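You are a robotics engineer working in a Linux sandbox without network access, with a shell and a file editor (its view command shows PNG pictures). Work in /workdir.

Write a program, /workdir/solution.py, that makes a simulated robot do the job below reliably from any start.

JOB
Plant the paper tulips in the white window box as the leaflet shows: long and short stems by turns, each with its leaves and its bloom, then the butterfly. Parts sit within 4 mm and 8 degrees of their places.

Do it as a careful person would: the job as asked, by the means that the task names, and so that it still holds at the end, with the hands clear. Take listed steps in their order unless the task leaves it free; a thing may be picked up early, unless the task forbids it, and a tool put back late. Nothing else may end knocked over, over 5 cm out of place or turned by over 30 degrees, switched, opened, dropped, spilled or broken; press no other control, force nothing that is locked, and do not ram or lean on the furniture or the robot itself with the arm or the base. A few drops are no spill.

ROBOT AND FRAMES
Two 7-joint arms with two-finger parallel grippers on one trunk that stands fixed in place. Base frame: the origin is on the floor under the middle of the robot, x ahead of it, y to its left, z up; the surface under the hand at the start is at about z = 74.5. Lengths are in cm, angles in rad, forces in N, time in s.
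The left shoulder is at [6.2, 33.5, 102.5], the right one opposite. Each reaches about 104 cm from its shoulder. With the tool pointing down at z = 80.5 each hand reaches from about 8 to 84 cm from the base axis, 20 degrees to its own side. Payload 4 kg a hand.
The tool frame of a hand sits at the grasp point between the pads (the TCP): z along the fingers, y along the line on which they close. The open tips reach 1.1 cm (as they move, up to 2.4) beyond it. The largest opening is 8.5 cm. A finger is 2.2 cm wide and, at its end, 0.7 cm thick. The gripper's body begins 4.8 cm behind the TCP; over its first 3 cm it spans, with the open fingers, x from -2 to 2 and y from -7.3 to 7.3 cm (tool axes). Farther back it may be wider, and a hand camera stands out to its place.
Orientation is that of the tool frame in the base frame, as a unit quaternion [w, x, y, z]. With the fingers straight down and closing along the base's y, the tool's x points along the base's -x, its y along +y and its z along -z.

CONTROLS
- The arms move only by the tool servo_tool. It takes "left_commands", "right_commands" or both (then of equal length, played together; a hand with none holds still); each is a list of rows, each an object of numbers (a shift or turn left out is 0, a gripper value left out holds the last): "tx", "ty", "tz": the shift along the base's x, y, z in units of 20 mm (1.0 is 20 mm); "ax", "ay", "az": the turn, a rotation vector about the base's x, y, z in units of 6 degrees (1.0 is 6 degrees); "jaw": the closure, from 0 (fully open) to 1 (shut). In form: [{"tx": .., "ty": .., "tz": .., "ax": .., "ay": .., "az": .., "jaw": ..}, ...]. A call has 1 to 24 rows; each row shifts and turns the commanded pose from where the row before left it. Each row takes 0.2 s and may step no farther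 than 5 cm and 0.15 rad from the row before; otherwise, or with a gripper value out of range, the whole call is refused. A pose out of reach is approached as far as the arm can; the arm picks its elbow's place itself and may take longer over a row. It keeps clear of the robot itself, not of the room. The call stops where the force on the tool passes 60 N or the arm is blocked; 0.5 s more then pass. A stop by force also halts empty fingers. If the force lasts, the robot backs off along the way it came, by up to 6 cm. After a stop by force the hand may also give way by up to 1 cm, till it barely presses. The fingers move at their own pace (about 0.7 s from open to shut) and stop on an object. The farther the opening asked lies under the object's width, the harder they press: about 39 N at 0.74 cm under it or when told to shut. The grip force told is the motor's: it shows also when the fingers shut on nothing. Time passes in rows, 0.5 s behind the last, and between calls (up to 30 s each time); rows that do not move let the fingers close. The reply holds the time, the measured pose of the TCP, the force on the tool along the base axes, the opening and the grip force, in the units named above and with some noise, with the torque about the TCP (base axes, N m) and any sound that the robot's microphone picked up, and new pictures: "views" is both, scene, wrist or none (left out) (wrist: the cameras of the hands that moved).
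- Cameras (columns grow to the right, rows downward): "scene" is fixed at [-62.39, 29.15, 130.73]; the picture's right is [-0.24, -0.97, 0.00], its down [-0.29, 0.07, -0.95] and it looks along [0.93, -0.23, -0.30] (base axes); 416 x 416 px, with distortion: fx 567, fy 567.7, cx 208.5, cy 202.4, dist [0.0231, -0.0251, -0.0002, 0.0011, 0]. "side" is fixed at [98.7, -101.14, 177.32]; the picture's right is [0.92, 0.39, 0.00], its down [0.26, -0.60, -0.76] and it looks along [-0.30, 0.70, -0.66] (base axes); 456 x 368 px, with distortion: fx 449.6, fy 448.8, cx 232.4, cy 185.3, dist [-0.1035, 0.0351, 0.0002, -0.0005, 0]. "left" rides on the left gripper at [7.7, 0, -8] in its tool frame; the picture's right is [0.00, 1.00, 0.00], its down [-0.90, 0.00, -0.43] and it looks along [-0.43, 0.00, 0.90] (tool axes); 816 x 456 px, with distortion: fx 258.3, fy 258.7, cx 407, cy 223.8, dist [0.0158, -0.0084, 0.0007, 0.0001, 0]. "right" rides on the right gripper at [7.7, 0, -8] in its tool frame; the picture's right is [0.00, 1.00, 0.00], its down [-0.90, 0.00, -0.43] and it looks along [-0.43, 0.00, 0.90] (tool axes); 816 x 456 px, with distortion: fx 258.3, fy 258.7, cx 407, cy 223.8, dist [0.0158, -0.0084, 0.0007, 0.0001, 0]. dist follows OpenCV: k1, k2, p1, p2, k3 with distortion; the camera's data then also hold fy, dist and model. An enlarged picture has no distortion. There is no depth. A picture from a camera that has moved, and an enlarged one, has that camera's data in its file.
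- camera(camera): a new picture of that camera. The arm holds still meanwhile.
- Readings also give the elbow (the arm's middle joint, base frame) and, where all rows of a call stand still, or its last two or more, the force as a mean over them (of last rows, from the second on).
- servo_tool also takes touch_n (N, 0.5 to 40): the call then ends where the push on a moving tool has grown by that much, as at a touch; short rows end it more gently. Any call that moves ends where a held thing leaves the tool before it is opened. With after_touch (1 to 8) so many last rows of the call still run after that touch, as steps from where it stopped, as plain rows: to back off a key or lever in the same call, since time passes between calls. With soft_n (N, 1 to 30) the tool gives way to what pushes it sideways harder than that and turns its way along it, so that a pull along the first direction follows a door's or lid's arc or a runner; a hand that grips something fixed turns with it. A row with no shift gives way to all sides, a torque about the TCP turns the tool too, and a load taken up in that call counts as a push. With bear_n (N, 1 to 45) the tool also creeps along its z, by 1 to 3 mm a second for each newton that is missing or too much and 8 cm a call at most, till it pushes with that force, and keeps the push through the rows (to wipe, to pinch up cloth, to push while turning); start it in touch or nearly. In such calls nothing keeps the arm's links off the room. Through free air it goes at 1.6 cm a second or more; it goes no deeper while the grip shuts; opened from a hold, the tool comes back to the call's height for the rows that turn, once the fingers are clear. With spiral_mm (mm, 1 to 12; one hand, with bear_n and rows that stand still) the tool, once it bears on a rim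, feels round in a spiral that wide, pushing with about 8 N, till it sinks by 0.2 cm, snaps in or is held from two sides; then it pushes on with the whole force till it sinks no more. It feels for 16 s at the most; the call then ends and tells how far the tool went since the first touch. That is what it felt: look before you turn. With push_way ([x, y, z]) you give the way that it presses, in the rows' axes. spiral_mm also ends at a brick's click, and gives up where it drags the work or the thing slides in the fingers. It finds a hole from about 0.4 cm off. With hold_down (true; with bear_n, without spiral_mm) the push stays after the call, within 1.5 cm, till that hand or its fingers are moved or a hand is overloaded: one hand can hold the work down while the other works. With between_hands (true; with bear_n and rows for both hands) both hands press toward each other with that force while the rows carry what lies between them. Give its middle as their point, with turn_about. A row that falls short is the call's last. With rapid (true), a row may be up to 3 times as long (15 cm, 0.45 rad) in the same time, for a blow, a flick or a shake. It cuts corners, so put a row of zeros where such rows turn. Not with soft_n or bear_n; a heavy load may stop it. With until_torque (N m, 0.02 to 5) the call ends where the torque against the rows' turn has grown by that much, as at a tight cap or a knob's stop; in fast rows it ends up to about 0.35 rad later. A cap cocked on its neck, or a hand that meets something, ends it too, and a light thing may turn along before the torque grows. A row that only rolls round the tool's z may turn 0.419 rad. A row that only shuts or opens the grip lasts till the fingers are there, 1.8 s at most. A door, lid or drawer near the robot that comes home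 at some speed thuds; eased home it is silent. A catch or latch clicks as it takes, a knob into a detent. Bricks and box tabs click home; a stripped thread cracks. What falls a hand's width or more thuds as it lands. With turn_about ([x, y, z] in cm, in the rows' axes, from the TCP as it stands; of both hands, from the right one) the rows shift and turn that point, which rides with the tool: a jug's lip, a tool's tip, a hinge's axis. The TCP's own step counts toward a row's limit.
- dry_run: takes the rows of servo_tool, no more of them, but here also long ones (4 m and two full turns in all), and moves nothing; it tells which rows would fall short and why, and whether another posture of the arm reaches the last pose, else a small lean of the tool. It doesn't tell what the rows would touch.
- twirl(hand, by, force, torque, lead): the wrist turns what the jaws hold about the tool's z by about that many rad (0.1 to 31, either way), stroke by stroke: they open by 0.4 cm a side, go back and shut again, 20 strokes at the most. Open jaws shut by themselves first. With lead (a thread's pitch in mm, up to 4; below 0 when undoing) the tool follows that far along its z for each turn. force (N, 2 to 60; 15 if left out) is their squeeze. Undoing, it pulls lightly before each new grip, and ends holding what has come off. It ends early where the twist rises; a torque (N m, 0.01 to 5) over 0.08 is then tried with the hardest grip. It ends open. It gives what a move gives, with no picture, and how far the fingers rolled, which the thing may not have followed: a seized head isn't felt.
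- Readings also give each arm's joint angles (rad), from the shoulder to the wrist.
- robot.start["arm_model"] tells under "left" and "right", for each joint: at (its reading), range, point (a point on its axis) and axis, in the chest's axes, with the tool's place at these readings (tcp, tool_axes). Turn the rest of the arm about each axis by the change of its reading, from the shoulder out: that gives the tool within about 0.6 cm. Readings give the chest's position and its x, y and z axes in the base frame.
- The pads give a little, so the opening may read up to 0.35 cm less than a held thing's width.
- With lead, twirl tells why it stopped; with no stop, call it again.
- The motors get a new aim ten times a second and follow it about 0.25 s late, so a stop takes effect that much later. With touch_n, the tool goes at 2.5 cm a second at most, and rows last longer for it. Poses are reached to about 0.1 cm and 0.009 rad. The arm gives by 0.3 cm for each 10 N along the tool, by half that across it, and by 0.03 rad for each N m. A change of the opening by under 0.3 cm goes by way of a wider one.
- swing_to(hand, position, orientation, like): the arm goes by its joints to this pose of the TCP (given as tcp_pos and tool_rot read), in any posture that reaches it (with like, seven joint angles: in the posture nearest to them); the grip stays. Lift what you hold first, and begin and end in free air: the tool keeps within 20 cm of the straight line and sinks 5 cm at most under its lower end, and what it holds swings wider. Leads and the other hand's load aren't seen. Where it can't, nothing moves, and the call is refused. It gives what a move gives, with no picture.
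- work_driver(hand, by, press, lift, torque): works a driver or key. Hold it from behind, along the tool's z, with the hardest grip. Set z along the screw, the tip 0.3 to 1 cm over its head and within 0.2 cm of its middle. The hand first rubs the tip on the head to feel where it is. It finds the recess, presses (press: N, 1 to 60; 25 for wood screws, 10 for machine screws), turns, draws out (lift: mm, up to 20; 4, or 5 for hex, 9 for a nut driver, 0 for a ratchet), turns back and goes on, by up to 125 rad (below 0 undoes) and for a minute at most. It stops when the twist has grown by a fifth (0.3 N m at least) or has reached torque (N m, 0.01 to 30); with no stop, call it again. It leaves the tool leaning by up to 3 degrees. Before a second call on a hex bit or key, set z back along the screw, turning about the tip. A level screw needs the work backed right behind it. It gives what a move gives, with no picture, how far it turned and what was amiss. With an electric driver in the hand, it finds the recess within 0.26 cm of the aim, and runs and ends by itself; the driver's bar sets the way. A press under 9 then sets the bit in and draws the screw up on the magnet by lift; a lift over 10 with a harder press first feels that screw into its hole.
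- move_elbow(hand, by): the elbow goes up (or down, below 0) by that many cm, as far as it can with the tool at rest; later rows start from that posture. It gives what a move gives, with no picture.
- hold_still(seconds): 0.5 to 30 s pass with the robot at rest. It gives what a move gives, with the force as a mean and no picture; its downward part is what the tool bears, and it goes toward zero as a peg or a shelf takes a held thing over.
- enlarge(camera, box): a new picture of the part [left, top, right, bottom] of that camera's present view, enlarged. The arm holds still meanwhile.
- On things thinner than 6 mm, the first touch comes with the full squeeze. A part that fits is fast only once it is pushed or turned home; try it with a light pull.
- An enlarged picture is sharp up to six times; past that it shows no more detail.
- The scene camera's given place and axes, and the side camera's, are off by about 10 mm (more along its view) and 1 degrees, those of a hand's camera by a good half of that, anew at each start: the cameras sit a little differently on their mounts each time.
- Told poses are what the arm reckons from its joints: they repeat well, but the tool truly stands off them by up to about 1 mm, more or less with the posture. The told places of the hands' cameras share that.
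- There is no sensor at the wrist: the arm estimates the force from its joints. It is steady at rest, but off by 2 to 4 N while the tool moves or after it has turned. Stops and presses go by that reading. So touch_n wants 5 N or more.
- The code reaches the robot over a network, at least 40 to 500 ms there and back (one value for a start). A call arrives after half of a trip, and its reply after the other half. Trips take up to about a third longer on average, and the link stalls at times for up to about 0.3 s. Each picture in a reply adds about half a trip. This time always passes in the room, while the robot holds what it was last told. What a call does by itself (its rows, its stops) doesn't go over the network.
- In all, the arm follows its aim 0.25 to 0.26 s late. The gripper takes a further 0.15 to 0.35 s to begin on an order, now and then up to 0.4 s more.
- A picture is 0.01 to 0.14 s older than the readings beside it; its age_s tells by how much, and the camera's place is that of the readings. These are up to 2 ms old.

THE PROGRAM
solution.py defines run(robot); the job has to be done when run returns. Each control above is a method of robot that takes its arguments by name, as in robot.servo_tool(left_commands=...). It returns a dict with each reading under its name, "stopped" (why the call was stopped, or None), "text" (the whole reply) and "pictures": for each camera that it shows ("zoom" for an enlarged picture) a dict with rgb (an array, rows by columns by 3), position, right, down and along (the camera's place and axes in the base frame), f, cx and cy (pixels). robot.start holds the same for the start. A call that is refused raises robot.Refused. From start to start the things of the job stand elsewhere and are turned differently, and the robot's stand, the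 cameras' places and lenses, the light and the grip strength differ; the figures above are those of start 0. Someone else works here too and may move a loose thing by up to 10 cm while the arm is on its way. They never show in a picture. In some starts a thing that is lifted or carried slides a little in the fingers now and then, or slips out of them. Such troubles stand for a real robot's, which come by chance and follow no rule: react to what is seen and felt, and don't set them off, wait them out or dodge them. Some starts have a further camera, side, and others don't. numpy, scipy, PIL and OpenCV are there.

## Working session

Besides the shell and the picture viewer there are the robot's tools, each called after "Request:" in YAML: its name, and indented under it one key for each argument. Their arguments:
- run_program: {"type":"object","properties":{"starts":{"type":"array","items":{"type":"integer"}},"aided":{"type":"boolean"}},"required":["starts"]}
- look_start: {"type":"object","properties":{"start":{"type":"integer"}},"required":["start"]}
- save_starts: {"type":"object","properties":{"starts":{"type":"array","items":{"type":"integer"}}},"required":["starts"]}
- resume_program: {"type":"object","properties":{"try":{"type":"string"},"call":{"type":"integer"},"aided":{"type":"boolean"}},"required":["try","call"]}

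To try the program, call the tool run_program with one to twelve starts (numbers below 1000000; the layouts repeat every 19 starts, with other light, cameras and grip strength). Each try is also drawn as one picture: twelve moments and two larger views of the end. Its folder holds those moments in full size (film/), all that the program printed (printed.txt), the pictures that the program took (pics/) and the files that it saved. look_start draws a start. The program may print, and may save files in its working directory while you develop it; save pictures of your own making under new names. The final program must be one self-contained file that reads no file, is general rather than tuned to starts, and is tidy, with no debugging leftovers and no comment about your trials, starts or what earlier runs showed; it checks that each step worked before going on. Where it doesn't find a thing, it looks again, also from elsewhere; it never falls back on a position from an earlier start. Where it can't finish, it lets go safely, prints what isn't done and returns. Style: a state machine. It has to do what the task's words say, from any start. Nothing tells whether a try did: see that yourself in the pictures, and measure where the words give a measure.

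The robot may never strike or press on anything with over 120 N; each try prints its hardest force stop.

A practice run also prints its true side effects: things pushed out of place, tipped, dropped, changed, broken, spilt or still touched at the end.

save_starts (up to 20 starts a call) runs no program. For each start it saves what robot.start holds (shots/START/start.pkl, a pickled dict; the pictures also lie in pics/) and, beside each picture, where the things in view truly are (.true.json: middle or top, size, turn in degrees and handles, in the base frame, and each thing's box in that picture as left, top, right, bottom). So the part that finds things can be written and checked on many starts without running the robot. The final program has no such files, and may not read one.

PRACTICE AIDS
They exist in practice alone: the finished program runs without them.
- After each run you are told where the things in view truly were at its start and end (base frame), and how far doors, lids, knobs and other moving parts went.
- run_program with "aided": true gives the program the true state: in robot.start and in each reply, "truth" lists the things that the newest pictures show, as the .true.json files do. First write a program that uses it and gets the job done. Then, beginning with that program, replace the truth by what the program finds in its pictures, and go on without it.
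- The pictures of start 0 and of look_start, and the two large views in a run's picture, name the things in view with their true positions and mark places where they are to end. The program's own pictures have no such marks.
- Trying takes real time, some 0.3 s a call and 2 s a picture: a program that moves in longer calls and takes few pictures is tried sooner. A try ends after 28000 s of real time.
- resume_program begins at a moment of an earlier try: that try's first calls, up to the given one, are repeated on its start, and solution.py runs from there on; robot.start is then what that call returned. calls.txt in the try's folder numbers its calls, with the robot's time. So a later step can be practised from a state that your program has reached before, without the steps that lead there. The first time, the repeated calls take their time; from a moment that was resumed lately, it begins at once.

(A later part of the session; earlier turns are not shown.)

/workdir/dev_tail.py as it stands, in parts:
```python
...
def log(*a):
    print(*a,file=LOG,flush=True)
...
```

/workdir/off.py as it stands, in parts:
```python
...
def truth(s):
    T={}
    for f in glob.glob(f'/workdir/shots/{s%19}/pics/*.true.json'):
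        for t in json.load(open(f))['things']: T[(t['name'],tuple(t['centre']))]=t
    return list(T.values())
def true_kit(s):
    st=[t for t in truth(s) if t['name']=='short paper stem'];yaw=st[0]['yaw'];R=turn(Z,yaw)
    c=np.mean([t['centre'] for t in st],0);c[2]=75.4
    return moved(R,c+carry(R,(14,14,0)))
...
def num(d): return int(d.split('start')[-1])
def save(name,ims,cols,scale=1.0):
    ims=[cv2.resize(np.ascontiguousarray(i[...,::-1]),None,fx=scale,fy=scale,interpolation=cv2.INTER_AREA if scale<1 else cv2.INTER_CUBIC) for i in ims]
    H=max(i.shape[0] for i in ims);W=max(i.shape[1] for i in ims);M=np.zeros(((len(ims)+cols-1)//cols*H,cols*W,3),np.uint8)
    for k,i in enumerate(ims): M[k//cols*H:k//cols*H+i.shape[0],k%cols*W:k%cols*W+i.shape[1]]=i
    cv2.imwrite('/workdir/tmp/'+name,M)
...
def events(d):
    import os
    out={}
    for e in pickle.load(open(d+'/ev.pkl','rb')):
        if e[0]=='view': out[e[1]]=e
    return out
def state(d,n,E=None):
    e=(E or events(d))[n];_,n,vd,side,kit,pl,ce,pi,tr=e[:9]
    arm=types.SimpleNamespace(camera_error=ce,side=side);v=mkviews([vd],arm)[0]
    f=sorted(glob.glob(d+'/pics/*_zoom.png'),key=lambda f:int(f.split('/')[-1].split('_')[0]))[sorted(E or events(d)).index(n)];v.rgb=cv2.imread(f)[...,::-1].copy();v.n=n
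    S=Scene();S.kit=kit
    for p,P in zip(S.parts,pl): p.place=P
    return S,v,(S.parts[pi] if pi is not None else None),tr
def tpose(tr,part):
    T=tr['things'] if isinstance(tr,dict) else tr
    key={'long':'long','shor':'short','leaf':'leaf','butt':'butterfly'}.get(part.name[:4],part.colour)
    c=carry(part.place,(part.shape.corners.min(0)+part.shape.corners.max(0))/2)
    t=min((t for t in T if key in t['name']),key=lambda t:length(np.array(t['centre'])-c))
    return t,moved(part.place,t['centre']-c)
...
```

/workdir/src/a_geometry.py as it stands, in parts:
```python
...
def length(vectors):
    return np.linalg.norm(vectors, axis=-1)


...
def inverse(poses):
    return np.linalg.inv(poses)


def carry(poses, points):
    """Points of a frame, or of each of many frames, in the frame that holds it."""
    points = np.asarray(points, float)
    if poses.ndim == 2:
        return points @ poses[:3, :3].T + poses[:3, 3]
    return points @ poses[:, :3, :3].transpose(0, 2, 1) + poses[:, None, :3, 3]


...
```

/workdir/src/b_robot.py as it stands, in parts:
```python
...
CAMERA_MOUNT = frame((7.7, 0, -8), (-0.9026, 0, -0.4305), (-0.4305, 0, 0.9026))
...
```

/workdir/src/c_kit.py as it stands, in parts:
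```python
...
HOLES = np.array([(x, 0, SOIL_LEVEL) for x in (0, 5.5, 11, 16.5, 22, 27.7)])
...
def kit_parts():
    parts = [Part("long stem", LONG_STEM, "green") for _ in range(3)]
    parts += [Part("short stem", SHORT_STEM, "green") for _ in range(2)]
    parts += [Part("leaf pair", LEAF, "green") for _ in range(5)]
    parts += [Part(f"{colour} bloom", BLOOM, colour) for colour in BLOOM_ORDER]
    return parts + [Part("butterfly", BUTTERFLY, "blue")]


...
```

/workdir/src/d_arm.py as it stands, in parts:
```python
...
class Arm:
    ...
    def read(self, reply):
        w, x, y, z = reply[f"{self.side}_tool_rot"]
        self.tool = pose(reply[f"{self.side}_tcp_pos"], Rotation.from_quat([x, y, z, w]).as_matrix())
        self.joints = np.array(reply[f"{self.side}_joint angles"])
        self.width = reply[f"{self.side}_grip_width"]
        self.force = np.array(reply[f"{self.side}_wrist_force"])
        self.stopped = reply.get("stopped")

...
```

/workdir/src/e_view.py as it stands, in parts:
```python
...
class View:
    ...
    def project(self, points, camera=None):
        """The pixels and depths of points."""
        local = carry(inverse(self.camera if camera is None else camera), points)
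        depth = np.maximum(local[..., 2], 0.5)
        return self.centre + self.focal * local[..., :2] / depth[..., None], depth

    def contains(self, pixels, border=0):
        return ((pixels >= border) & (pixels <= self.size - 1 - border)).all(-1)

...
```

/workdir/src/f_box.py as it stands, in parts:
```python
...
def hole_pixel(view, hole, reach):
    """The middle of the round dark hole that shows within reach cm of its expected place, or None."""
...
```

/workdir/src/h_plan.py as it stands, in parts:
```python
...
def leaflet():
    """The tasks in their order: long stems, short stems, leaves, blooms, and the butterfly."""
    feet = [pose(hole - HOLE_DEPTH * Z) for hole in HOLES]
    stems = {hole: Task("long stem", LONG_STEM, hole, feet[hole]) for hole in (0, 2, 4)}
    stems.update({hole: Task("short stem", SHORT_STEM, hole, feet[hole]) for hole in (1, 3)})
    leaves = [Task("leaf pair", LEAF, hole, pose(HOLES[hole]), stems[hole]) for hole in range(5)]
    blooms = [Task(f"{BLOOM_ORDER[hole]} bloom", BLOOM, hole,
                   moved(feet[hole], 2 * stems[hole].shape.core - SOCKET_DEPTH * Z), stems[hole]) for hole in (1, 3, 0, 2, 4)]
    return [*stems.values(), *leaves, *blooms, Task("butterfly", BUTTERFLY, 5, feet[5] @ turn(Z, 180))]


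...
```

```bash
cd /workdir; cat > t21.py <<'E'
exec(open('off.py').read())
for s in range(19):
    K=inverse(true_kit(s));o=[]
    for t in truth(s):
        p=carry(K,t['centre'])
        if 'leaf pair' in t['name'] or 'butter' in t['name'] or t['tilt']>5: o.append('%s(%.0f,%.0f%s)'%(t['name'].split()[-2][0].upper() if 'leaf' in t['name'] else t['name'].split()[1][:2],p[0],p[1],'' if t['tilt']<5 else ' z%.1f t%d'%(p[2],t['tilt'])))
    print(s,'kit',true_kit(s)[:2,3].round(),round(np.degrees(np.arctan2(true_kit(s)[1,0],true_kit(s)[0,0]))),' '.join(sorted(o)))
d='runs/013_start8';E=events(d);ims=[]
for n in sorted(E):
    if 270<n<312:
        S,v,p,tr=state(d,n,E)
        c=carry(S.kit,(55,-18.7,-1));q,dep=v.project(c)
        if v.contains(q) and dep<45:
            h=8*v.focal/dep;k=150/h;M=np.array([[k,0,150-k*q[0]],[0,k,150-k*q[1]]]);im=cv2.warpAffine(v.rgb,M,(300,300),flags=cv2.INTER_CUBIC);cv2.putText(im,str(n),(2,12),0,.5,(255,255,0));ims.append(im)
save('a.png',ims[:10],5)
E
OMP_NUM_THREADS=1 timeout 550 python t21.py; grep -n 'leaf pair' runs/013_start8/log.txt | grep choose | head -5 | cut -c1-150
```

```text
0 kit [57.  5.] -45 L(34,-9) L(40,16) L(45,-11) L(47,-1) L(48,5) bu(-18,9 z0.5 t85)
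1 kit [61.  9.] -45 L(18,7) L(33,-11) L(37,-1) L(39,16) L(48,-5) bu(9,7 z0.5 t85)
2 kit [57. 13.] -45 L(32,-9) L(41,-18) L(43,6) L(49,-1) L(50,-12) bu(-20,14 z0.4 t86)
3 kit [64. -1.] -90 L(16,-21) L(34,1) L(40,-8) L(46,4) L(48,-22) bu(-18,-8 z0.5 t85)
4 kit [61.  2.] -45 L(32,-13) L(37,7) L(47,15) L(49,-5) L(50,-15) bu(-11,15 z0.6 t87)
5 kit [61.  2.] -45 L(23,-8) L(34,-17) L(41,-14) L(44,-3) L(45,14) bu(-19,-6 z0.5 t85)
6 kit [61.  2.] -45 L(14,-10) L(32,-11) L(39,-21) L(48,-9) L(50,-19) bu(-19,-6 z0.5 t85)
7 kit [64. -9.] -45 L(36,-19) L(40,14) L(44,-9) L(45,-20) L(49,10) bu(-22,0 z0.1 t88)
8 kit [ 61. -12.] -45 L(24,7) L(35,-17) L(45,16) L(47,-1) L(55,-19 z-0.9 t107) bu(2,-21 z0.3 t79)
9 kit [61. -5.] -45 L(37,-5) L(38,-18) L(47,1) L(48,11) L(55,-9 z-0.9 t106) bu(-21,12 z0.2 t88)
10 kit [44. -1.] -90 L(18,-21) L(38,-12) L(40,13) L(45,-18) L(55,-3 z-0.9 t108) bu(-7,-3 z0.5 t85)
11 kit [44. -1.] -90 L(35,-22) L(36,-3) L(42,7) L(43,17) L(45,-5) bu(10,-8 z0.5 t85)
12 kit [61. 16.] -45 L(37,19) L(41,-20) L(44,12) L(45,-5) L(48,-11) bu(-1,-9 z0.5 t85)
13 kit [61. -5.] -45 L(13,7) L(44,17) L(46,-19) L(46,-4) L(55,-11 z-0.9 t108) bu(-14,1 z2.7 t90)
14 kit [44. -1.] -90 L(14,-20) L(37,-5) L(41,13) L(47,-7) L(48,3) bu(3,-10 z0.5 t85)
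15 kit [57. 13.] -45 L(17,8) L(25,-15) L(33,-14) L(37,-6) L(39,5) bu(-20,-4 z0.5 t85)
16 kit [61. -5.] -45 L(17,-9) L(40,-6) L(44,18) L(48,11) L(49,-6) bu(-21,-16 z0.3 t86)
17 kit [61.  2.] -45 L(36,6) L(43,-22) L(43,12) L(45,-3) L(46,-16) bu(-22,2 z0.1 t88)
18 kit [44. -1.] -90 L(29,-10) L(36,-11) L(40,6) L(45,-20) L(48,-10) bu(8,-11 z0.5 t85)
52:136 280s choose leaf pair [ 35.1 -17.1   2.9] cost 0.3 right w 2.55 tilt 54 az 22 
61:155 315s choose leaf pair [45.  16.3  2.9] cost 2.3 right w 2.55 tilt 55 az 44 
78:193 365s choose leaf pair [47.  -0.7  2.9] cost 6.2 right w 0.7 tilt 62 az 31 cpu 45
85:209 418s choose leaf pair [ 34.2 -17.7   2.7] cost 0.7 right w 2.55 tilt 41 az 115 
96:235 468s choose leaf pair [23.6  6.7  2.8] cost 6.3 right w 0.7 tilt 21 az -1 cpu 45
```

View /workdir/tmp/a.png

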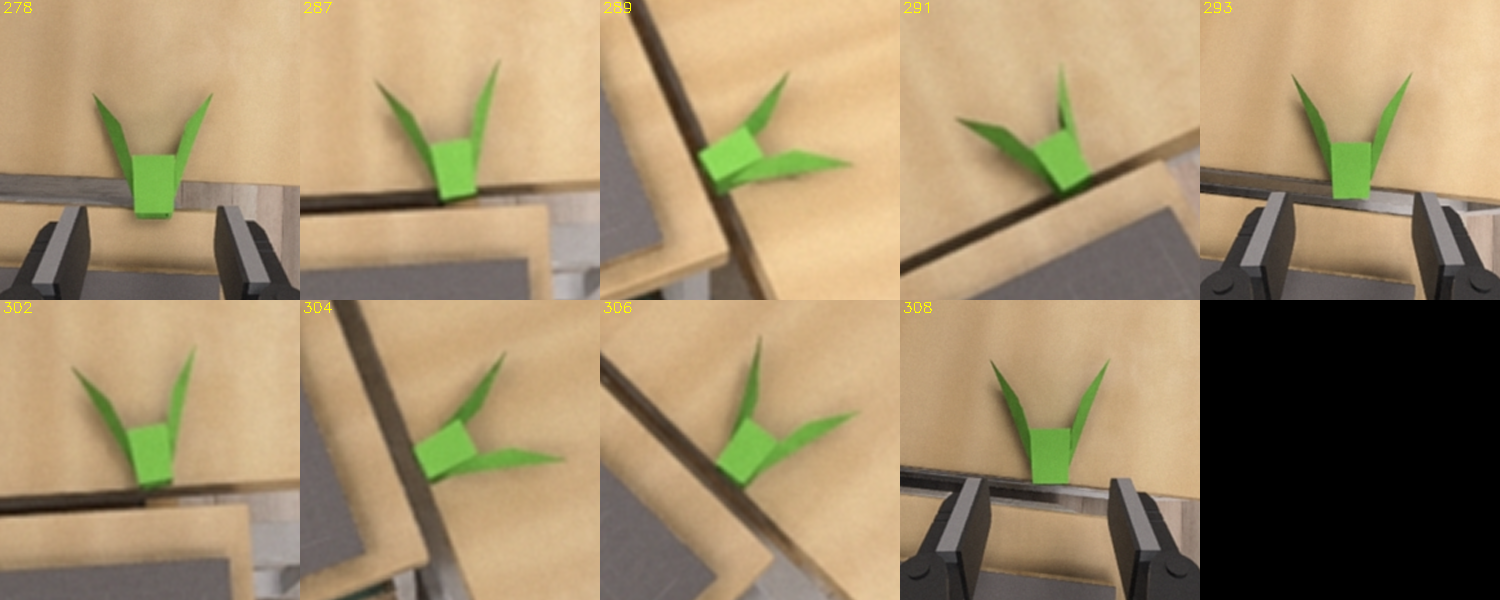

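```bash
cd /workdir; echo == 10; grep -v -E 'noway' runs/013_start10/log.txt | sed -n '58,135p' | cut -c1-175
```

```text
== 10
140 296s aim mouth [  0.11 -16.5    0.  ] 
142 310s bring aim goal tilt 40 az 94 
   held 147 71/4 0.87 foot [-0.3  -0.16  0.32] rot [ 1.7 -6.6 -0.9] err [0.18 0.23 0.12] tilt 6.8/10 yaw -91/-88.0
145 311s aim mouth [-0.   -0.13 12.51] 
   stop 152 the force on the tool changed by as much [41.67 -1.99 85.55] [ 1.1  3.2 -1.4]
147 326s insert release left [-0.05  0.09  0.28] f [ 1.1  3.2 -1.4] 
152 330s release 1 [array([0.3 , 6.25])] err [ 0.13 -0.03  0.18] tilt 0.9/0 yaw -84/-76.0 
155 330s choose -> inspect [('long stem', array([ 0.1, -0. ,  9.1])), ('long stem', array([11.1, -0.1,  9.1]))] 
155 341s inspect missing [] 
162 341s choose leaf pair [ 45.2 -17.7   2.8] cost 0.6 right w 2.55 tilt 30 az -52 
162 347s approach grasp err [ 0.24 -0.18 -0.05] tilt 0.0/0 yaw -52/127.0 
   held 170 70/10 0.96 foot [-0.17  0.07  0.27] rot [ 0.2 -3.3 -2.5] err [ 0.15 -0.23 -0.25] tilt 3.8/3 yaw -50/127.0
164 356s grasp width 2.55 
170 361s bring aim goal tilt 29 az -89 
   held 173 65/8 0.94 foot [-0.14  0.1   0.22] rot [ 0.2 -3.1 -2.6] err [ 0.   -0.19 -0.21] tilt 3.5/3 yaw -88/90.0
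171 362s aim mouth [-0.08 -0.09  9.51] 
173 375s insert release left [-0.13 -0.05  0.04] f [-0.6 -0.2  0.4] 
179 380s release 1 [array([0.05, 2.69])] err [ 0.08 -0.24 -0.09] tilt 0.7/0 yaw -92/87.0 
182 380s choose leaf pair [39.8 13.1  2.9] cost 1.0 right w 2.55 tilt 15 az 152 
182 384s approach grasp err [ 0.16 -0.05 -0.07] tilt 0.0/0 yaw 152/150.0 
   held 190 74/3 0.94 foot [-0.01  0.07 -0.03] rot [-1.4  0.1  2.3] err [ 0.01  0.03 -0.1 ] tilt 2.0/3 yaw 150/150.0
184 392s grasp width 2.55 
190 409s bring aim goal tilt 15 az 90 
   held 195 70/4 0.93 foot [-0.06  0.1  -0.04] rot [-1.6 -0.2  2.4] err [ 0.21  0.16 -0.02] tilt 2.1/3 yaw 89/89.0
193 410s aim mouth [-0.04  0.01 12.52] 
195 424s insert release left [-0.08  0.08  0.04] f [-1.4  2.9  5. ] 
201 429s release 1 [array([0.13, 1.71])] err [ 0.27  0.09 -0.13] tilt 1.1/0 yaw 92/92.0 
204 429s choose leaf pair [ 18.3 -21.3   2.7] cost 0.6 right w 2.55 tilt 30 az -11 
204 432s approach grasp err [ 0.09 -0.27 -0.09] tilt 0.1/0 yaw 168/-14.0 
   held 212 82/11 0.93 foot [ 0.43  0.13 -0.69] rot [1.4 8.3 0.6] err [ 0.26 -0.04  0.26] tilt 8.0/1 yaw 167/-13.0
206 441s grasp width 2.55 
212 445s bring aim goal tilt 29 az -90 
   held 215 63/8 0.88 foot [ 0.62  0.15 -0.67] rot [ 1.2 10.4  0. ] err [-0.   -0.3   0.12] tilt 10.7/1 yaw 90/-92.0
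213 446s aim mouth [ 0.03 -0.09  9.51] 
   stop 219 the force on the tool changed by as much [ 47.17 -18.03  93.17] [2.  1.3 2. ]
   stop 220 the force on the tool changed by as much [ 47.1  -18.07  93.19] [ 1.2 -0.8  2.6]
   stop 221 the force on the tool changed by as much [ 47.11 -18.03  93.16] [1.3 0.4 2.1]
   stop 222 the force on the tool changed by as much [ 47.17 -17.98  93.03] [-0.2 -0.8  2.6]
   stop 223 the force on the tool changed by as much [ 47.17 -18.    92.99] [ 1.4 -0.6  3.6]
215 463s insert aim left [ 0.02 -0.1  10.72] f [-0.2  0.3 -0.9] 
   held 226 67/15 0.94 foot [-0.08 -0.16 -0.06] rot [ 1.  -0.2 -1.6] err [-0.03 -0.32  0.05] tilt 1.9/11 yaw 91/-93.0
224 464s aim mouth [ 0.03 -0.09  9.51] 
   stop 229 the force on the tool changed by as much [ 47.16 -18.04  92.89] [2.4 0.9 1.5]
   stop 230 the force on the tool changed by as much [ 47.25 -17.98  92.86] [0.  0.4 2.4]
   stop 231 the force on the tool changed by as much [ 47.22 -18.01  92.86] [-0.1 -0.1  2.3]
   stop 232 the force on the tool changed by as much [ 47.25 -18.02  92.8 ] [0.7 0.2 3.8]
   stop 233 the force on the tool changed by as much [ 47.24 -18.01  92.71] [-0.5  0.1  0.5]
226 480s insert aim left [ 0.06 -0.13 10.7 ] f [ 0.9 -0.8 -0.2] 
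   held 236 63/11 0.96 foot [-0.55 -0.17  0.48] rot [  1.1 -11.9   0.2] err [-0.18 -0.25 -0.23] tilt 11.8/9 yaw 89/-94.0
   held 239 65/10 0.97 foot [ 0.04 -0.01 -0.01] rot [ 0.3  0.  -0. ] err [ 0.02 -0.29 -0.18] tilt 0.2/3 yaw 90/-92.0
234 483s aim mouth [ 0.03 -0.09  9.51] 
   stop 242 the force on the tool changed by as much [ 46.7  -18.07  92.91] [1.4 0.  2.4]
   stop 243 the force on the tool changed by as much [ 46.78 -18.04  92.88] [ 0.6 -1.1  0.6]
   stop 244 the force on the tool changed by as much [ 46.77 -18.04  92.88] [ 0.6 -0.2  1.8]
   stop 245 the force on the tool changed by as much [ 46.8  -18.04  92.79] [0.6 0.2 3.5]
   stop 246 the force on the tool changed by as much [ 46.81 -18.02  92.68] [2.1 0.3 3.8]
239 499s insert bring left [ 0.02  0.   10.71] f [-0.1 -1.  -0.3] 
247 521s bring aim stage [34.  -9.5  0. ] up 1.00 tilt 28 az -86 cpu 18
   held 250 68/7 0.93 foot [-0.91 -0.1  -0.16] rot [  0.8 -10.2  -1.5] err [ 0.02 -0.24 -0.13] tilt 10.4/8 yaw 87/-96.0
   held 253 69/9 0.95 foot [0.07 0.02 0.  ] rot [ 0.   0.1 -0.1] err [ 0.03 -0.28 -0.17] tilt 0.2/3 yaw 87/-96.0
255 533s release 1 [] err [ 0.08 -0.29 -0.1 ] tilt 0.1/0 yaw 84/-96.0 
258 533s choose leaf pair [33.9 -9.4  2.8] cost 0.5 right w 2.55 tilt 29 az -96 
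258 534s approach choose err [ 0.08 -0.29 -0.1 ] tilt 0.1/0 yaw 84/-96.0 
260 534s choose -> inspect [('purple bloom', array([ 4.8, -8.4,  2.3]))] 
260 548s inspect missing [] 
267 548s choose leaf pair [33.7 -9.1  2.9] cost 0.5 right w 2.55 tilt 29 az -96 
267 559s approach choose err [ 0.31 -0.05  0.  ] tilt 0.1/0 yaw 83/-96.0 
270 559s choose -> inspect [('long stem', array([22.1, -0.1,  9.1])), ('purple bloom', array([ 4.7, -8.5,  2.4]))] 
270 569s inspect missing [] 
277 569s choose leaf pair [33.7 -9.1  2.9] cost 0.5 right w 2.55 tilt 29 az -96 
277 576s approach choose err [ 0.31 -0.05  0.  ] tilt 0.1/0 yaw 83/-96.0 
280 576s choose -> inspect [('long stem', array([22. , -0. ,  9.1])), ('purple bloom', array([ 4.8, -8.4,  2.4]))] 
280 588s inspect missing [] 
287 588s choose leaf pair [33.7 -9.1  2.9] cost 0.5 right w 2.55 tilt 29 az -96 
287 595s approach choose err [ 0.31 -0.05  0.  ] tilt 0.1/0 yaw 83/-96.0 
290 595s choose -> inspect [('long stem', array([22. , -0. ,  9.1])), ('purple bloom', array([ 4.8, -8.5,  2.4]))] 
290 606s inspect missing [] 
297 606s choose leaf pair [33.7 -9.1  2.9] cost 0.5 right w 2.55 tilt 29 az -96 
```

```bash
cd /workdir; echo == 6; grep -v -E 'noway|   held|approach grasp|grasp width| aim ' runs/013_start6/log.txt | sed -n '1,200p' | grep -n -E -B1 -A4 'long stem|orange|SETBACK|stop' | cut -c1-165 | head -90
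```

```text
== 6
1:5 51s survey SETBACK too few views of the holes
2-28 91s survey missing [] kit [60.81  1.88 75.5 ] -45.00 cam [-0.11  0.5   1.72] [-0.13  0.17 -0.02] cpu 40
3:48 91s choose long stem [-14.1  -6.5   8. ] cost 0.1 right w 1.0 tilt 0 az 47 cpu 3
4:   stop 64 the force on the tool changed by as much [60.72  2.   92.24] [ 0.  -0.2  0.7]
5-59 153s insert release left [ 0.04 -0.   -0.04] f [ 0.  -0.2  0.7] 
6-64 158s release 1 [array([0.03, 0.28])] err [ 0.18 -0.03  0.11] tilt 0.3/0 yaw -46/-48.0 
7:67 158s choose long stem [-14.    3.5   8. ] cost 0.3 right w 1.0 tilt 15 az 96 
8:   stop 85 the force on the tool changed by as much [68.35 -6.07 92.19] [-0.4 -0.4  0.9]
9-78 194s insert release left [-0.05  0.15 -0.  ] f [-0.4 -0.4  0.9] 
10-85 199s release 1 [array([0.05, 0.38])] err [ 0.14 -0.1   0.11] tilt 0.4/0 yaw -44/-43.0 
11:88 199s choose long stem [-14.   -1.5   8. ] cost 0.3 right w 1.0 tilt 15 az 95 
12:   stop 103 the force on the tool changed by as much [ 76.19 -13.79  92.24] [-0.2 -0.1  1.2]
13-99 228s insert release left [ 0.01  0.04 -0.01] f [-0.2 -0.1  1.2] 
14-103 232s release 1 [array([0.02, 0.2 ])] err [ 0.14 -0.08  0.11] tilt 0.2/0 yaw -42/-42.0 
15-106 232s choose short stem [-14.  -16.5   6.4] cost 0.1 right w 1.0 tilt 0 az 64 
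16:   stop 125 the force on the tool changed by as much [64.74 -1.91 89.14] [ 0.3 -0.5  0.8]
17-117 268s insert release left [ 0.06  0.02 -0.1 ] f [ 0.3 -0.5  0.8] 
18-125 272s release 1 [array([0.04, 0.48])] err [ 0.18 -0.14  0.11] tilt 0.5/0 yaw -45/-87.0 
19-128 272s choose short stem [-14.  -11.5   6.4] cost 0.4 right w 1.0 tilt 15 az 98 
20:   stop 147 the force on the tool changed by as much [72.3  -9.66 89.2 ] [ 0.1 -0.2  0.8]
21-139 311s insert release left [ 0.2  -0.06 -0.08] f [ 0.1 -0.2  0.8] 
22-147 316s release 1 [array([0.02, 0.28])] err [ 0.18 -0.07  0.11] tilt 0.3/1 yaw -47/-111.0 
23-150 316s choose leaf pair [ 50.5 -19.4   1.8] cost 0.4 right w 2.55 tilt 42 az 97 
24-162 356s insert release left [-0.02 -0.11 -0.02] f [ 0.  -0.8  0.4] 
--
42-278 571s choose yellow bloom [ -2.9 -17.1   2.3] cost 0.6 right w 3.55 tilt 15 az 65 
43:   stop 293 the force on the tool changed by as much [64.36 -2.34 91.35] [ 0.8 -0.1 -0.1]
44-289 597s insert release left [ 0.02 -0.11  0.  ] f [ 0.8 -0.1 -0.1] 
45-293 602s release 1 [array([0.16, 1.01])] err [ 0.21 -0.07  0.25] tilt 1.0/0 yaw 135/135.0 
46-296 602s choose purple bloom [ 3.  -9.5  2.4] cost 0.4 right w 3.55 tilt 44 az 108 
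47-296 606s approach choose err [ 0.18 -0.09  0.08] tilt 0.1/0 yaw -116/-27.0 
--
50-305 621s choose purple bloom [ 3.  -9.5  2.4] cost 0.4 right w 3.55 tilt 44 az 108 
51:   stop 324 the force on the tool changed by as much [ 71.58 -10.58  90.73] [1.2 0.2 0.5]
52-316 652s insert release left [ 0.11 -0.01  0.1 ] f [1.2 0.2 0.5] 
53-324 656s release 1 [array([0.17, 1.51])] err [ 0.13 -0.18  0.24] tilt 1.4/0 yaw -135/-45.0 
54:327 656s choose -> inspect [('long stem', array([22. , -0. ,  9.1])), ('butterfly', array([-19.3,  -4.6,   0.7]))] 
55-327 670s inspect missing [] 
56-337 670s choose red bloom [ 23.2 -12.9   2.4] cost 0.3 right w 3.55 tilt 44 az 48 
57-   refused 347 swing_to it found no way there; nothing moved
58-   refused 349 swing_to it found no way there; nothing moved
--
66-   refused 362 swing_to it found no way there; nothing moved
67:   stop 371 the force on the tool changed by as much [59.82  1.21 93.91] [ 0.2 -0.4  1. ]
68-365 710s insert release left [-0.07  0.06 -0.  ] f [ 0.2 -0.4  1. ] 
69-371 715s release 1 [array([0.18, 0.94])] err [ 0.06 -0.14  0.23] tilt 0.9/0 yaw -45/-45.0 
70-374 715s choose pink bloom [ 31.8 -18.6   2.4] cost 0.5 right w 3.55 tilt 30 az 72 
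71-   refused 386 swing_to it found no way there; nothing moved
--
83-   refused 406 swing_to it found no way there; nothing moved
84:   stop 414 the force on the tool changed by as much [67.92 -6.3  94.08] [0.  0.5 0.2]
85-409 759s insert release left [0.02 0.1  0.  ] f [0.  0.5 0.2] 
86-414 764s release 1 [array([0.19, 0.78])] err [ 0.06 -0.15  0.23] tilt 0.3/0 yaw 46/-45.0 
87:417 764s choose orange bloom [ 14.9 -20.7   2.4] cost 0.6 right w 3.55 tilt 29 az 111 
88-   refused 427 swing_to it found no way there; nothing moved
89-   refused 429 swing_to it found no way there; nothing moved
90-   refused 430 swing_to it found no way there; nothing moved
91-   refused 432 swing_to it found no way there; nothing moved
--
100-   refused 446 swing_to it found no way there; nothing moved
101:   stop 453 the force on the tool changed by as much [ 75.68 -13.72  94.04] [ 0.1 -0.3  1.3]
102-449 804s insert release left [ 0.03  0.5  -0.01] f [ 0.1 -0.3  1.3] 
103-453 808s release 1 [array([0.57, 1.35])] err [ 0.07 -0.12  0.22] tilt 1.1/2 yaw -44/135.0 
104:456 808s choose -> inspect [('orange bloom', array([21.5,  0.3, 17.5]))] 
105-456 834s inspect missing [] 
106:465 834s choose orange bloom [21.5  0.3 17.5] cost 0.5 right w 3.55 tilt 30 az -2 
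107:   stop 482 the force on the tool changed by as much [ 75.71 -12.58  94.22] [-0.3  0.2  0.6]
108-477 868s insert release left [-0.05  0.45  0.01] f [-0.3  0.2  0.6] 
109-482 873s release 1 [array([0.58, 1.56])] err [ 0.19 -0.11  0.19] tilt 1.5/3 yaw -46/135.0 
110:485 873s choose -> inspect [('orange bloom', array([21.5,  0.4, 17.5]))] 
111-485 886s inspect missing [] 
112:492 886s choose orange bloom [21.6  0.3 17.5] cost 0.5 right w 3.55 tilt 30 az 0 
113:   stop 507 the force on the tool changed by as much [ 75.79 -12.61  94.22] [-0.4 -0.4  0.7]
114-503 911s insert release left [-0.02  0.49 -0.01] f [-0.4 -0.4  0.7] 
115-507 916s release 1 [array([0.56, 1.06])] err [ 0.06 -0.13  0.17] tilt 1.0/3 yaw -45/135.0 
116:510 916s choose -> inspect [('orange bloom', array([21.5,  0.3, 17.5]))] 
117-510 938s inspect missing [] 
118:520 938s choose orange bloom [21.6  0.3 17.5] cost 0.5 right w 3.55 tilt 29 az -1 
119:   stop 537 the force on the tool changed by as much [ 75.8  -12.69  94.2 ] [-0.4 -0.3  0.7]
120-531 965s insert release left [-0.02  0.44 -0.02] f [-0.4 -0.3  0.7] 
121-537 969s release 1 [array([0.53, 1.03])] err [ 0.07 -0.15  0.16] tilt 0.8/2 yaw -44/136.0 
122:540 969s choose -> inspect [('orange bloom', array([21.6,  0.3, 17.5]))] 
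123-540 992s inspect missing [] 
124:550 992s choose orange bloom [21.7  0.3 17.5] cost 0.5 right w 3.55 tilt 29 az 0 
125:   stop 565 the force on the tool changed by as much [ 75.81 -12.62  94.3 ] [-0.5 -0.3  1.1]
126-561 1018s insert release left [-0.03  0.49 -0.  ] f [-0.5 -0.3  1.1] 
127-565 1023s release 1 [array([0.55, 1.24])] err [ 0.06 -0.13  0.17] tilt 1.0/3 yaw -44/136.0 
128-568 1023s choose butterfly [-19.3  -4.7   0.7] cost 7.8 right w 0.8 tilt 13 az -96 cpu 37
129:   stop 586 the force on the tool changed by as much [38.13  1.95 81.24] [-0.6 -0.6  0.2]
130-581 1085s insert release left [-0.06 -0.    0.08] f [-0.6 -0.6  0.2] 
```

```bash
cd /workdir; cat > t22.py <<'E'
exec(open('off.py').read())
import re
for d in sorted(glob.glob('runs/013_*'),key=num):
    L=open(d+'/log.txt').read();print(num(d),re.findall(r'kit \[.*',L)[:1],'true',true_kit(num(d))[:3,3])
    e=np.array([[float(x) for x in m.split()] for m in re.findall(r'release 1 .*err \[(.*?)\]',L)])
    if len(e): print('    release err mean',e.mean(0),'sd',e.std(0))
    E=events(d);ns=sorted(E);V=[state(d,n,E)[1] for n in ns[:10]];S=state(d,ns[25] if len(ns)>25 else ns[-1],E)[0];ce=E[ns[min(12,len(ns)-1)]][6]
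    if num(d) in (6,):continue
    o=[]
    for v in V:
        v.arm.camera_error=ce;r=[(hole_pixel(v,h,0.4),v.project(h)) for h in carry(S.kit,HOLES)]
        r=[(a-b[0])*b[1]/v.focal for a,b in r if a is not None]
        o.append('%d:%.2f'%(len(r),length(np.mean(r,0))) if r else '0')
    print('    ',' '.join(o))
E
OMP_NUM_THREADS=1 timeout 550 python t22.py
```

```text
0 ['kit [57.13  5.53 75.47] -44.92 cam [0.42 0.04 0.5 ] [-0.33 -0.15 -0.68] cpu 40'] true [57.1   5.45 75.4 ]
    release err mean [0.04 0.04 0.07] sd [0.04 0.04 0.05]
     6:0.03 3:0.02 0 0 6:0.02 1:0.12 1:0.13 6:0.01 6:0.00 6:0.01
1 ['kit [60.56  8.97 75.42] -45.03 cam [-0.24  0.18 -0.32] [ 0.14 -0.06  0.19] cpu 43'] true [60.65  9.   75.4 ]
    release err mean [-0.12 -0.12  0.  ] sd [0. 0. 0.]
     6:0.02 3:0.02 3:0.00 0 0 6:0.01 2:0.11 6:0.02 6:0.02 6:0.01
2 ['kit [57.06 12.54 75.35] -44.97 cam [ 0.49  0.32 -0.4 ] [ 0.55 -0.04  0.36] cpu 34'] true [57.1  12.55 75.4 ]
    release err mean [-0.02  0.01  0.01] sd [0.05 0.04 0.08]
     6:0.02 4:0.02 2:0.11 0 1:0.10 1:0.04 6:0.01 6:0.03 6:0.01 6:0.02
3 ['kit [64.26 -1.45 75.37] -90.04 cam [ 0.01 -0.21  0.78] [ 0.38  0.7  -0.2 ] cpu 43'] true [64.2 -1.5 75.4]
    release err mean [ 0.05  0.04 -0.  ] sd [0.05 0.06 0.08]
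     6:0.01 0 3:0.03 0 6:0.01 1:0.11 6:0.01 6:0.02 6:0.02 6:0.03
5 ['kit [60.62  1.97 75.43] -45.00 cam [-0.04  0.15  0.49] [-0.06 -0.19  0.12] cpu 38'] true [60.65  1.95 75.4 ]
    release err mean [-0.02  0.03  0.06] sd [0.05 0.05 0.09]
     6:0.00 3:0.02 0 0 2:0.01 6:0.02 2:0.01 6:0.00 6:0.03 6:0.01
6 ['kit [60.81  1.88 75.5 ] -45.00 cam [-0.11  0.5   1.72] [-0.13  0.17 -0.02] cpu 40'] true [60.65  1.95 75.4 ]
    release err mean [ 0.14 -0.13  0.15] sd [0.06 0.05 0.07]
7 ['kit [64.22 -8.63 75.41] -44.97 cam [-0.18 -0.37  1.16] [0.61 0.38 0.47] cpu 38'] true [64.15 -8.65 75.4 ]
    release err mean [0.06 0.02 0.06] sd [0.04 0.04 0.08]
     6:0.02 4:0.01 2:0.05 1:0.07 0 6:0.02 1:0.08 6:0.00 6:0.02 6:0.02
8 ['kit [ 60.6  -12.28  75.36] -44.95 cam [0.19 0.21 0.58] [-0.27  0.29  0.17] cpu 35'] true [ 60.65 -12.2   75.4 ]
    release err mean [-0.03 -0.03  0.04] sd [0.07 0.08 0.1 ]
     6:0.00 4:0.03 2:0.06 1:0.19 0 6:0.04 1:0.12 6:0.01 6:0.03 6:0.02
10 ['kit [44.41 -1.65 75.3 ] -89.76 cam [0.41 0.63 0.67] [-0.02  0.3  -0.3 ] cpu 37'] true [44.2 -1.5 75.4]
    release err mean [ 0.22 -0.12 -0.05] sd [0.07 0.1  0.06]
     6:0.04 0 1:0.22 0 0 1:0.23 1:0.17 6:0.02 6:0.03 6:0.04
13 ['kit [60.55 -5.1  75.5 ] -45.06 cam [0.19 0.25 0.71] [ 0.36  0.54 -0.26] cpu 41'] true [60.65 -5.15 75.4 ]
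    release err mean [-0.11  0.02  0.09] sd [0.03 0.03 0.01]
     6:0.08 4:0.03 0 6:0.07 2:0.03 1:0.05 2:0.06 6:0.02 6:0.04 6:0.00
```

```bash
cd /workdir; cat > t23.py <<'E'
exec(open('off.py').read())
import re
# true motion of a held part in the tool frame between successive views of one carry
for d in sorted(glob.glob('runs/01[23]_*'),key=num):
    L=open(d+'/log.txt').read().split('\n');E=events(d);last=None;out=[];cnt=0
    for l in L:
        if ' grasp width' in l: fresh=False
        if ' approach ' in l or ' release ' in l: last=None
        if ' insert ' in l: last=None
        m=re.match(r'   held (\d+) ',l)
        if not m or int(m[1]) not in E: continue
        e=E[int(m[1])];_,n,vd,side,kit,pl,ce,pi,tr=e[:9];p=kit_parts()[pi];p.place=pl[pi]
        try: t,P=tpose(tr,p)
        except Exception: continue
        tool=vd['told']@inverse(CAMERA_MOUNT);c=carry(inverse(tool),t['centre'])
        if last is not None:
            cnt+=1
            if length(c-last)>0.2: out.append('%d %s d%s'%(n,p.name[:6],(c-last).round(2)))
        else:
            pc=carry(inverse(tool)@p.place,(p.shape.corners.min(0)+p.shape.corners.max(0))/2)
            if length(c-pc)>0.5: out.append('%d %s first%s'%(n,p.name[:6],(c-pc).round(2)))
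        last=c
    print(d[5:],cnt,'; '.join(out[:9]))
E
OMP_NUM_THREADS=1 timeout 550 python t23.py
```

```text
012_start0 9 
013_start0 19 
013_start1 1 
013_start2 20 
013_start3 21 221 leaf p d[ 0.1   0.15 -0.1 ]
012_start5 36 91 long s first[ 0.57  0.05 -0.9 ]; 105 long s first[ 0.45 -0.07 -0.97]; 117 long s first[ 0.14 -0.05 -1.03]; 128 long s first[ 0.19  0.01 -0.89]; 138 long s first[ 0.12 -0.06 -1.01]; 152 long s first[ 0.21  0.01 -1.07]; 168 long s first[ 0.37  0.05 -0.9 ]; 301 long s first[-0.38  0.07 -0.42]; 350 long s first[-0.81  0.1  -0.81]
013_start5 24 229 leaf p d[ 0.15  0.09 -0.31]; 479 butter d[-0.18 -0.05  0.1 ]
013_start6 21 139 short  d[-0.1   0.16 -0.09]; 183 leaf p d[-0.04 -0.22 -0.07]; 270 leaf p d[ 0.12 -0.13  0.24]; 581 butter d[-0.28  0.18 -0.36]
013_start7 25 205 leaf p d[-0.23  0.08  0.02]; 240 leaf p d[ 0.3   0.13 -0.15]
013_start8 17 
013_start10 26 147 leaf p d[ 0.19  0.05 -0.14]; 195 leaf p d[ 0.23 -0.13 -0.01]; 250 leaf p first[-0.42 -0.24 -0.51]; 650 pink b d[0.11 0.18 0.04]
012_start12 25 86 long s first[-0.16 -0.12 -0.82]; 99 long s first[ 1.21 -0.16 -2.77]; 420 butter d[ 0.27 -0.03 -0.05]
013_start13 31 
```

```bash
cd /workdir; p(){ grep -B3 -A2 "   held $2 " runs/013_start$1/log.txt | grep -E 'held|insert|bring' | cut -c1-150; echo; }; p 5 229; p 7 205; p 7 240; p 6 183; p 6 270; p 3 221; p 6 581; p 10 195; grep -h '   held' runs/013_start{0,2,5,7,13}/log.txt | awk '{n=split($0,a,"tilt "); split(a[2],b,"[/ ]"); if (b[2]!="" && (b[1]-b[2]>3 || b[2]-b[1]>3)) print}' | cut -c1-140 | head
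```

```text
   held 226 77/2 0.98 foot [-0.   -0.05  0.01] rot [ 0.1 -0.3 -0.3] err [-0.02  0.05  0.03] tilt 0.3/0 yaw 161/161.0
226 545s bring aim goal tilt 54 az 89 
   held 229 67/7 0.94 foot [ 0.06  0.38 -0.22] rot [-0.7 -1.4 -6.7] err [ 0.02  0.13 -0.1 ] tilt 6.4/9 yaw 139/138.0
229 562s insert release left [ 0.01  0.07 -0.07] f [0.6 1.1 0. ] 

   held 200 76/7 1.00 foot [-0.    0.02  0.01] rot [-0.  -0.3  0.3] err [0.11 0.   0.  ] tilt 0.5/0 yaw 164/164.0
200 404s bring aim goal tilt 55 az 89 
   held 205 72/6 0.96 foot [-0.31  0.03 -0.29] rot [ 0.  -5.9  0.3] err [0.05 0.   0.08] tilt 5.9/5 yaw 135/134.0
205 419s insert release left [0.   0.07 0.07] f [-0.5 -0.6  2. ] 

225 473s bring aim stage [ 34.  -14.5   0. ] up 1.00 tilt 62 az 74 
   held 240 61/5 0.73 foot [0.03 0.31 0.04] rot [ 0.1  0.2 -1. ] err [ 0.21 -0.06 -0.17] tilt 1.0/1 yaw 42/-137.0

   held 180 80/3 0.99 foot [0.1  0.01 0.04] rot [ 0.1 -0.   0.6] err [ 0.09 -0.02  0.09] tilt 0.5/1 yaw 21/21.0
180 378s bring aim goal tilt 55 az 89 
   held 183 72/6 0.95 foot [0.13 0.06 0.09] rot [-0.1 -0.3  0.7] err [ 0.22 -0.22  0.09] tilt 0.9/1 yaw -45/-45.0
183 393s insert release left [ 0.12 -0.06 -0.01] f [-0.3  0.2  0.2] 

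   held 267 86/6 0.99 foot [ 0.01 -0.   -0.01] rot [ 0.  -0.1 -0.1] err [ 0.12 -0.23 -0.02] tilt 0.2/0 yaw 42/42.0
267 552s bring aim goal tilt 42 az 90 
   held 270 86/6 0.99 foot [-0.02  0.16 -0.1 ] rot [-0.2 -0.3 -0.2] err [ 0.14 -0.14  0.08] tilt 0.3/0 yaw 135/135.0
270 566s insert release left [ 0.04  0.01 -0.  ] f [-0.1  0.1  0.3] 

   held 218 82/5 0.99 foot [-0.01  0.05  0.02] rot [-0.4 -0.3  0. ] err [ 0.03  0.08 -0.01] tilt 0.4/0 yaw 161/-19.0
218 434s bring aim goal tilt 42 az 90 
   held 221 85/1 0.98 foot [-0.09  0.39 -0.13] rot [-4.3 -1.4 -3. ] err [ 0.05  0.05 -0.12] tilt 5.5/6 yaw 90/-91.0
221 448s insert release left [-0.01  0.03 -0.01] f [ 1.  -0.1  0. ] 

   held 578 123/5 0.96 foot [-0.03  0.1  -0.09] rot [ 0.1 -0.9 -0.5] err [ 0.15 -0.18  0.25] tilt 84.8/84 yaw -54/126.0
578 1074s bring aim stage [-14.  -16.5   0. ] up 1.00 tilt 70 az -14 
   held 581 125/26 0.96 foot [ 0.01 -0.02 -0.07] rot [ 0.6 -1.3 -0.7] err [ 0.03 -0.17  0.19] tilt 1.5/1 yaw -150/31.0

   held 190 74/3 0.94 foot [-0.01  0.07 -0.03] rot [-1.4  0.1  2.3] err [ 0.01  0.03 -0.1 ] tilt 2.0/3 yaw 150/150.0
190 409s bring aim goal tilt 15 az 90 
   held 195 70/4 0.93 foot [-0.06  0.1  -0.04] rot [-1.6 -0.2  2.4] err [ 0.21  0.16 -0.02] tilt 2.1/3 yaw 89/89.0
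195 424s insert release left [-0.08  0.08  0.04] f [-1.4  2.9  5. ] 

   held 302 66/10 0.88 foot [ 0.36  0.06 -0.11] rot [-0.3  6.6  0.3] err [ 0.08  0.16 -0.15] tilt 6.5/0 yaw -45/-135.0
   held 380 81/18 0.95 foot [-0.19 -0.01  0.04] rot [ 1.3 -4.6  1. ] err [-0.07 -0.03  0.09] tilt 4.6/0 yaw 92/-176.0
   held 397 58/13 0.42 foot [-0.12 -0.1   0.42] rot [ 0.4 -4.   0.1] err [-0.13  0.14 -0.13] tilt 4.4/0 yaw -150/30.0
   held 342 83/25 0.98 foot [ 0.13 -0.03 -0.16] rot [-1.   3.5  0.2] err [0.1  0.09 0.14] tilt 3.7/0 yaw -130/-131.0
```

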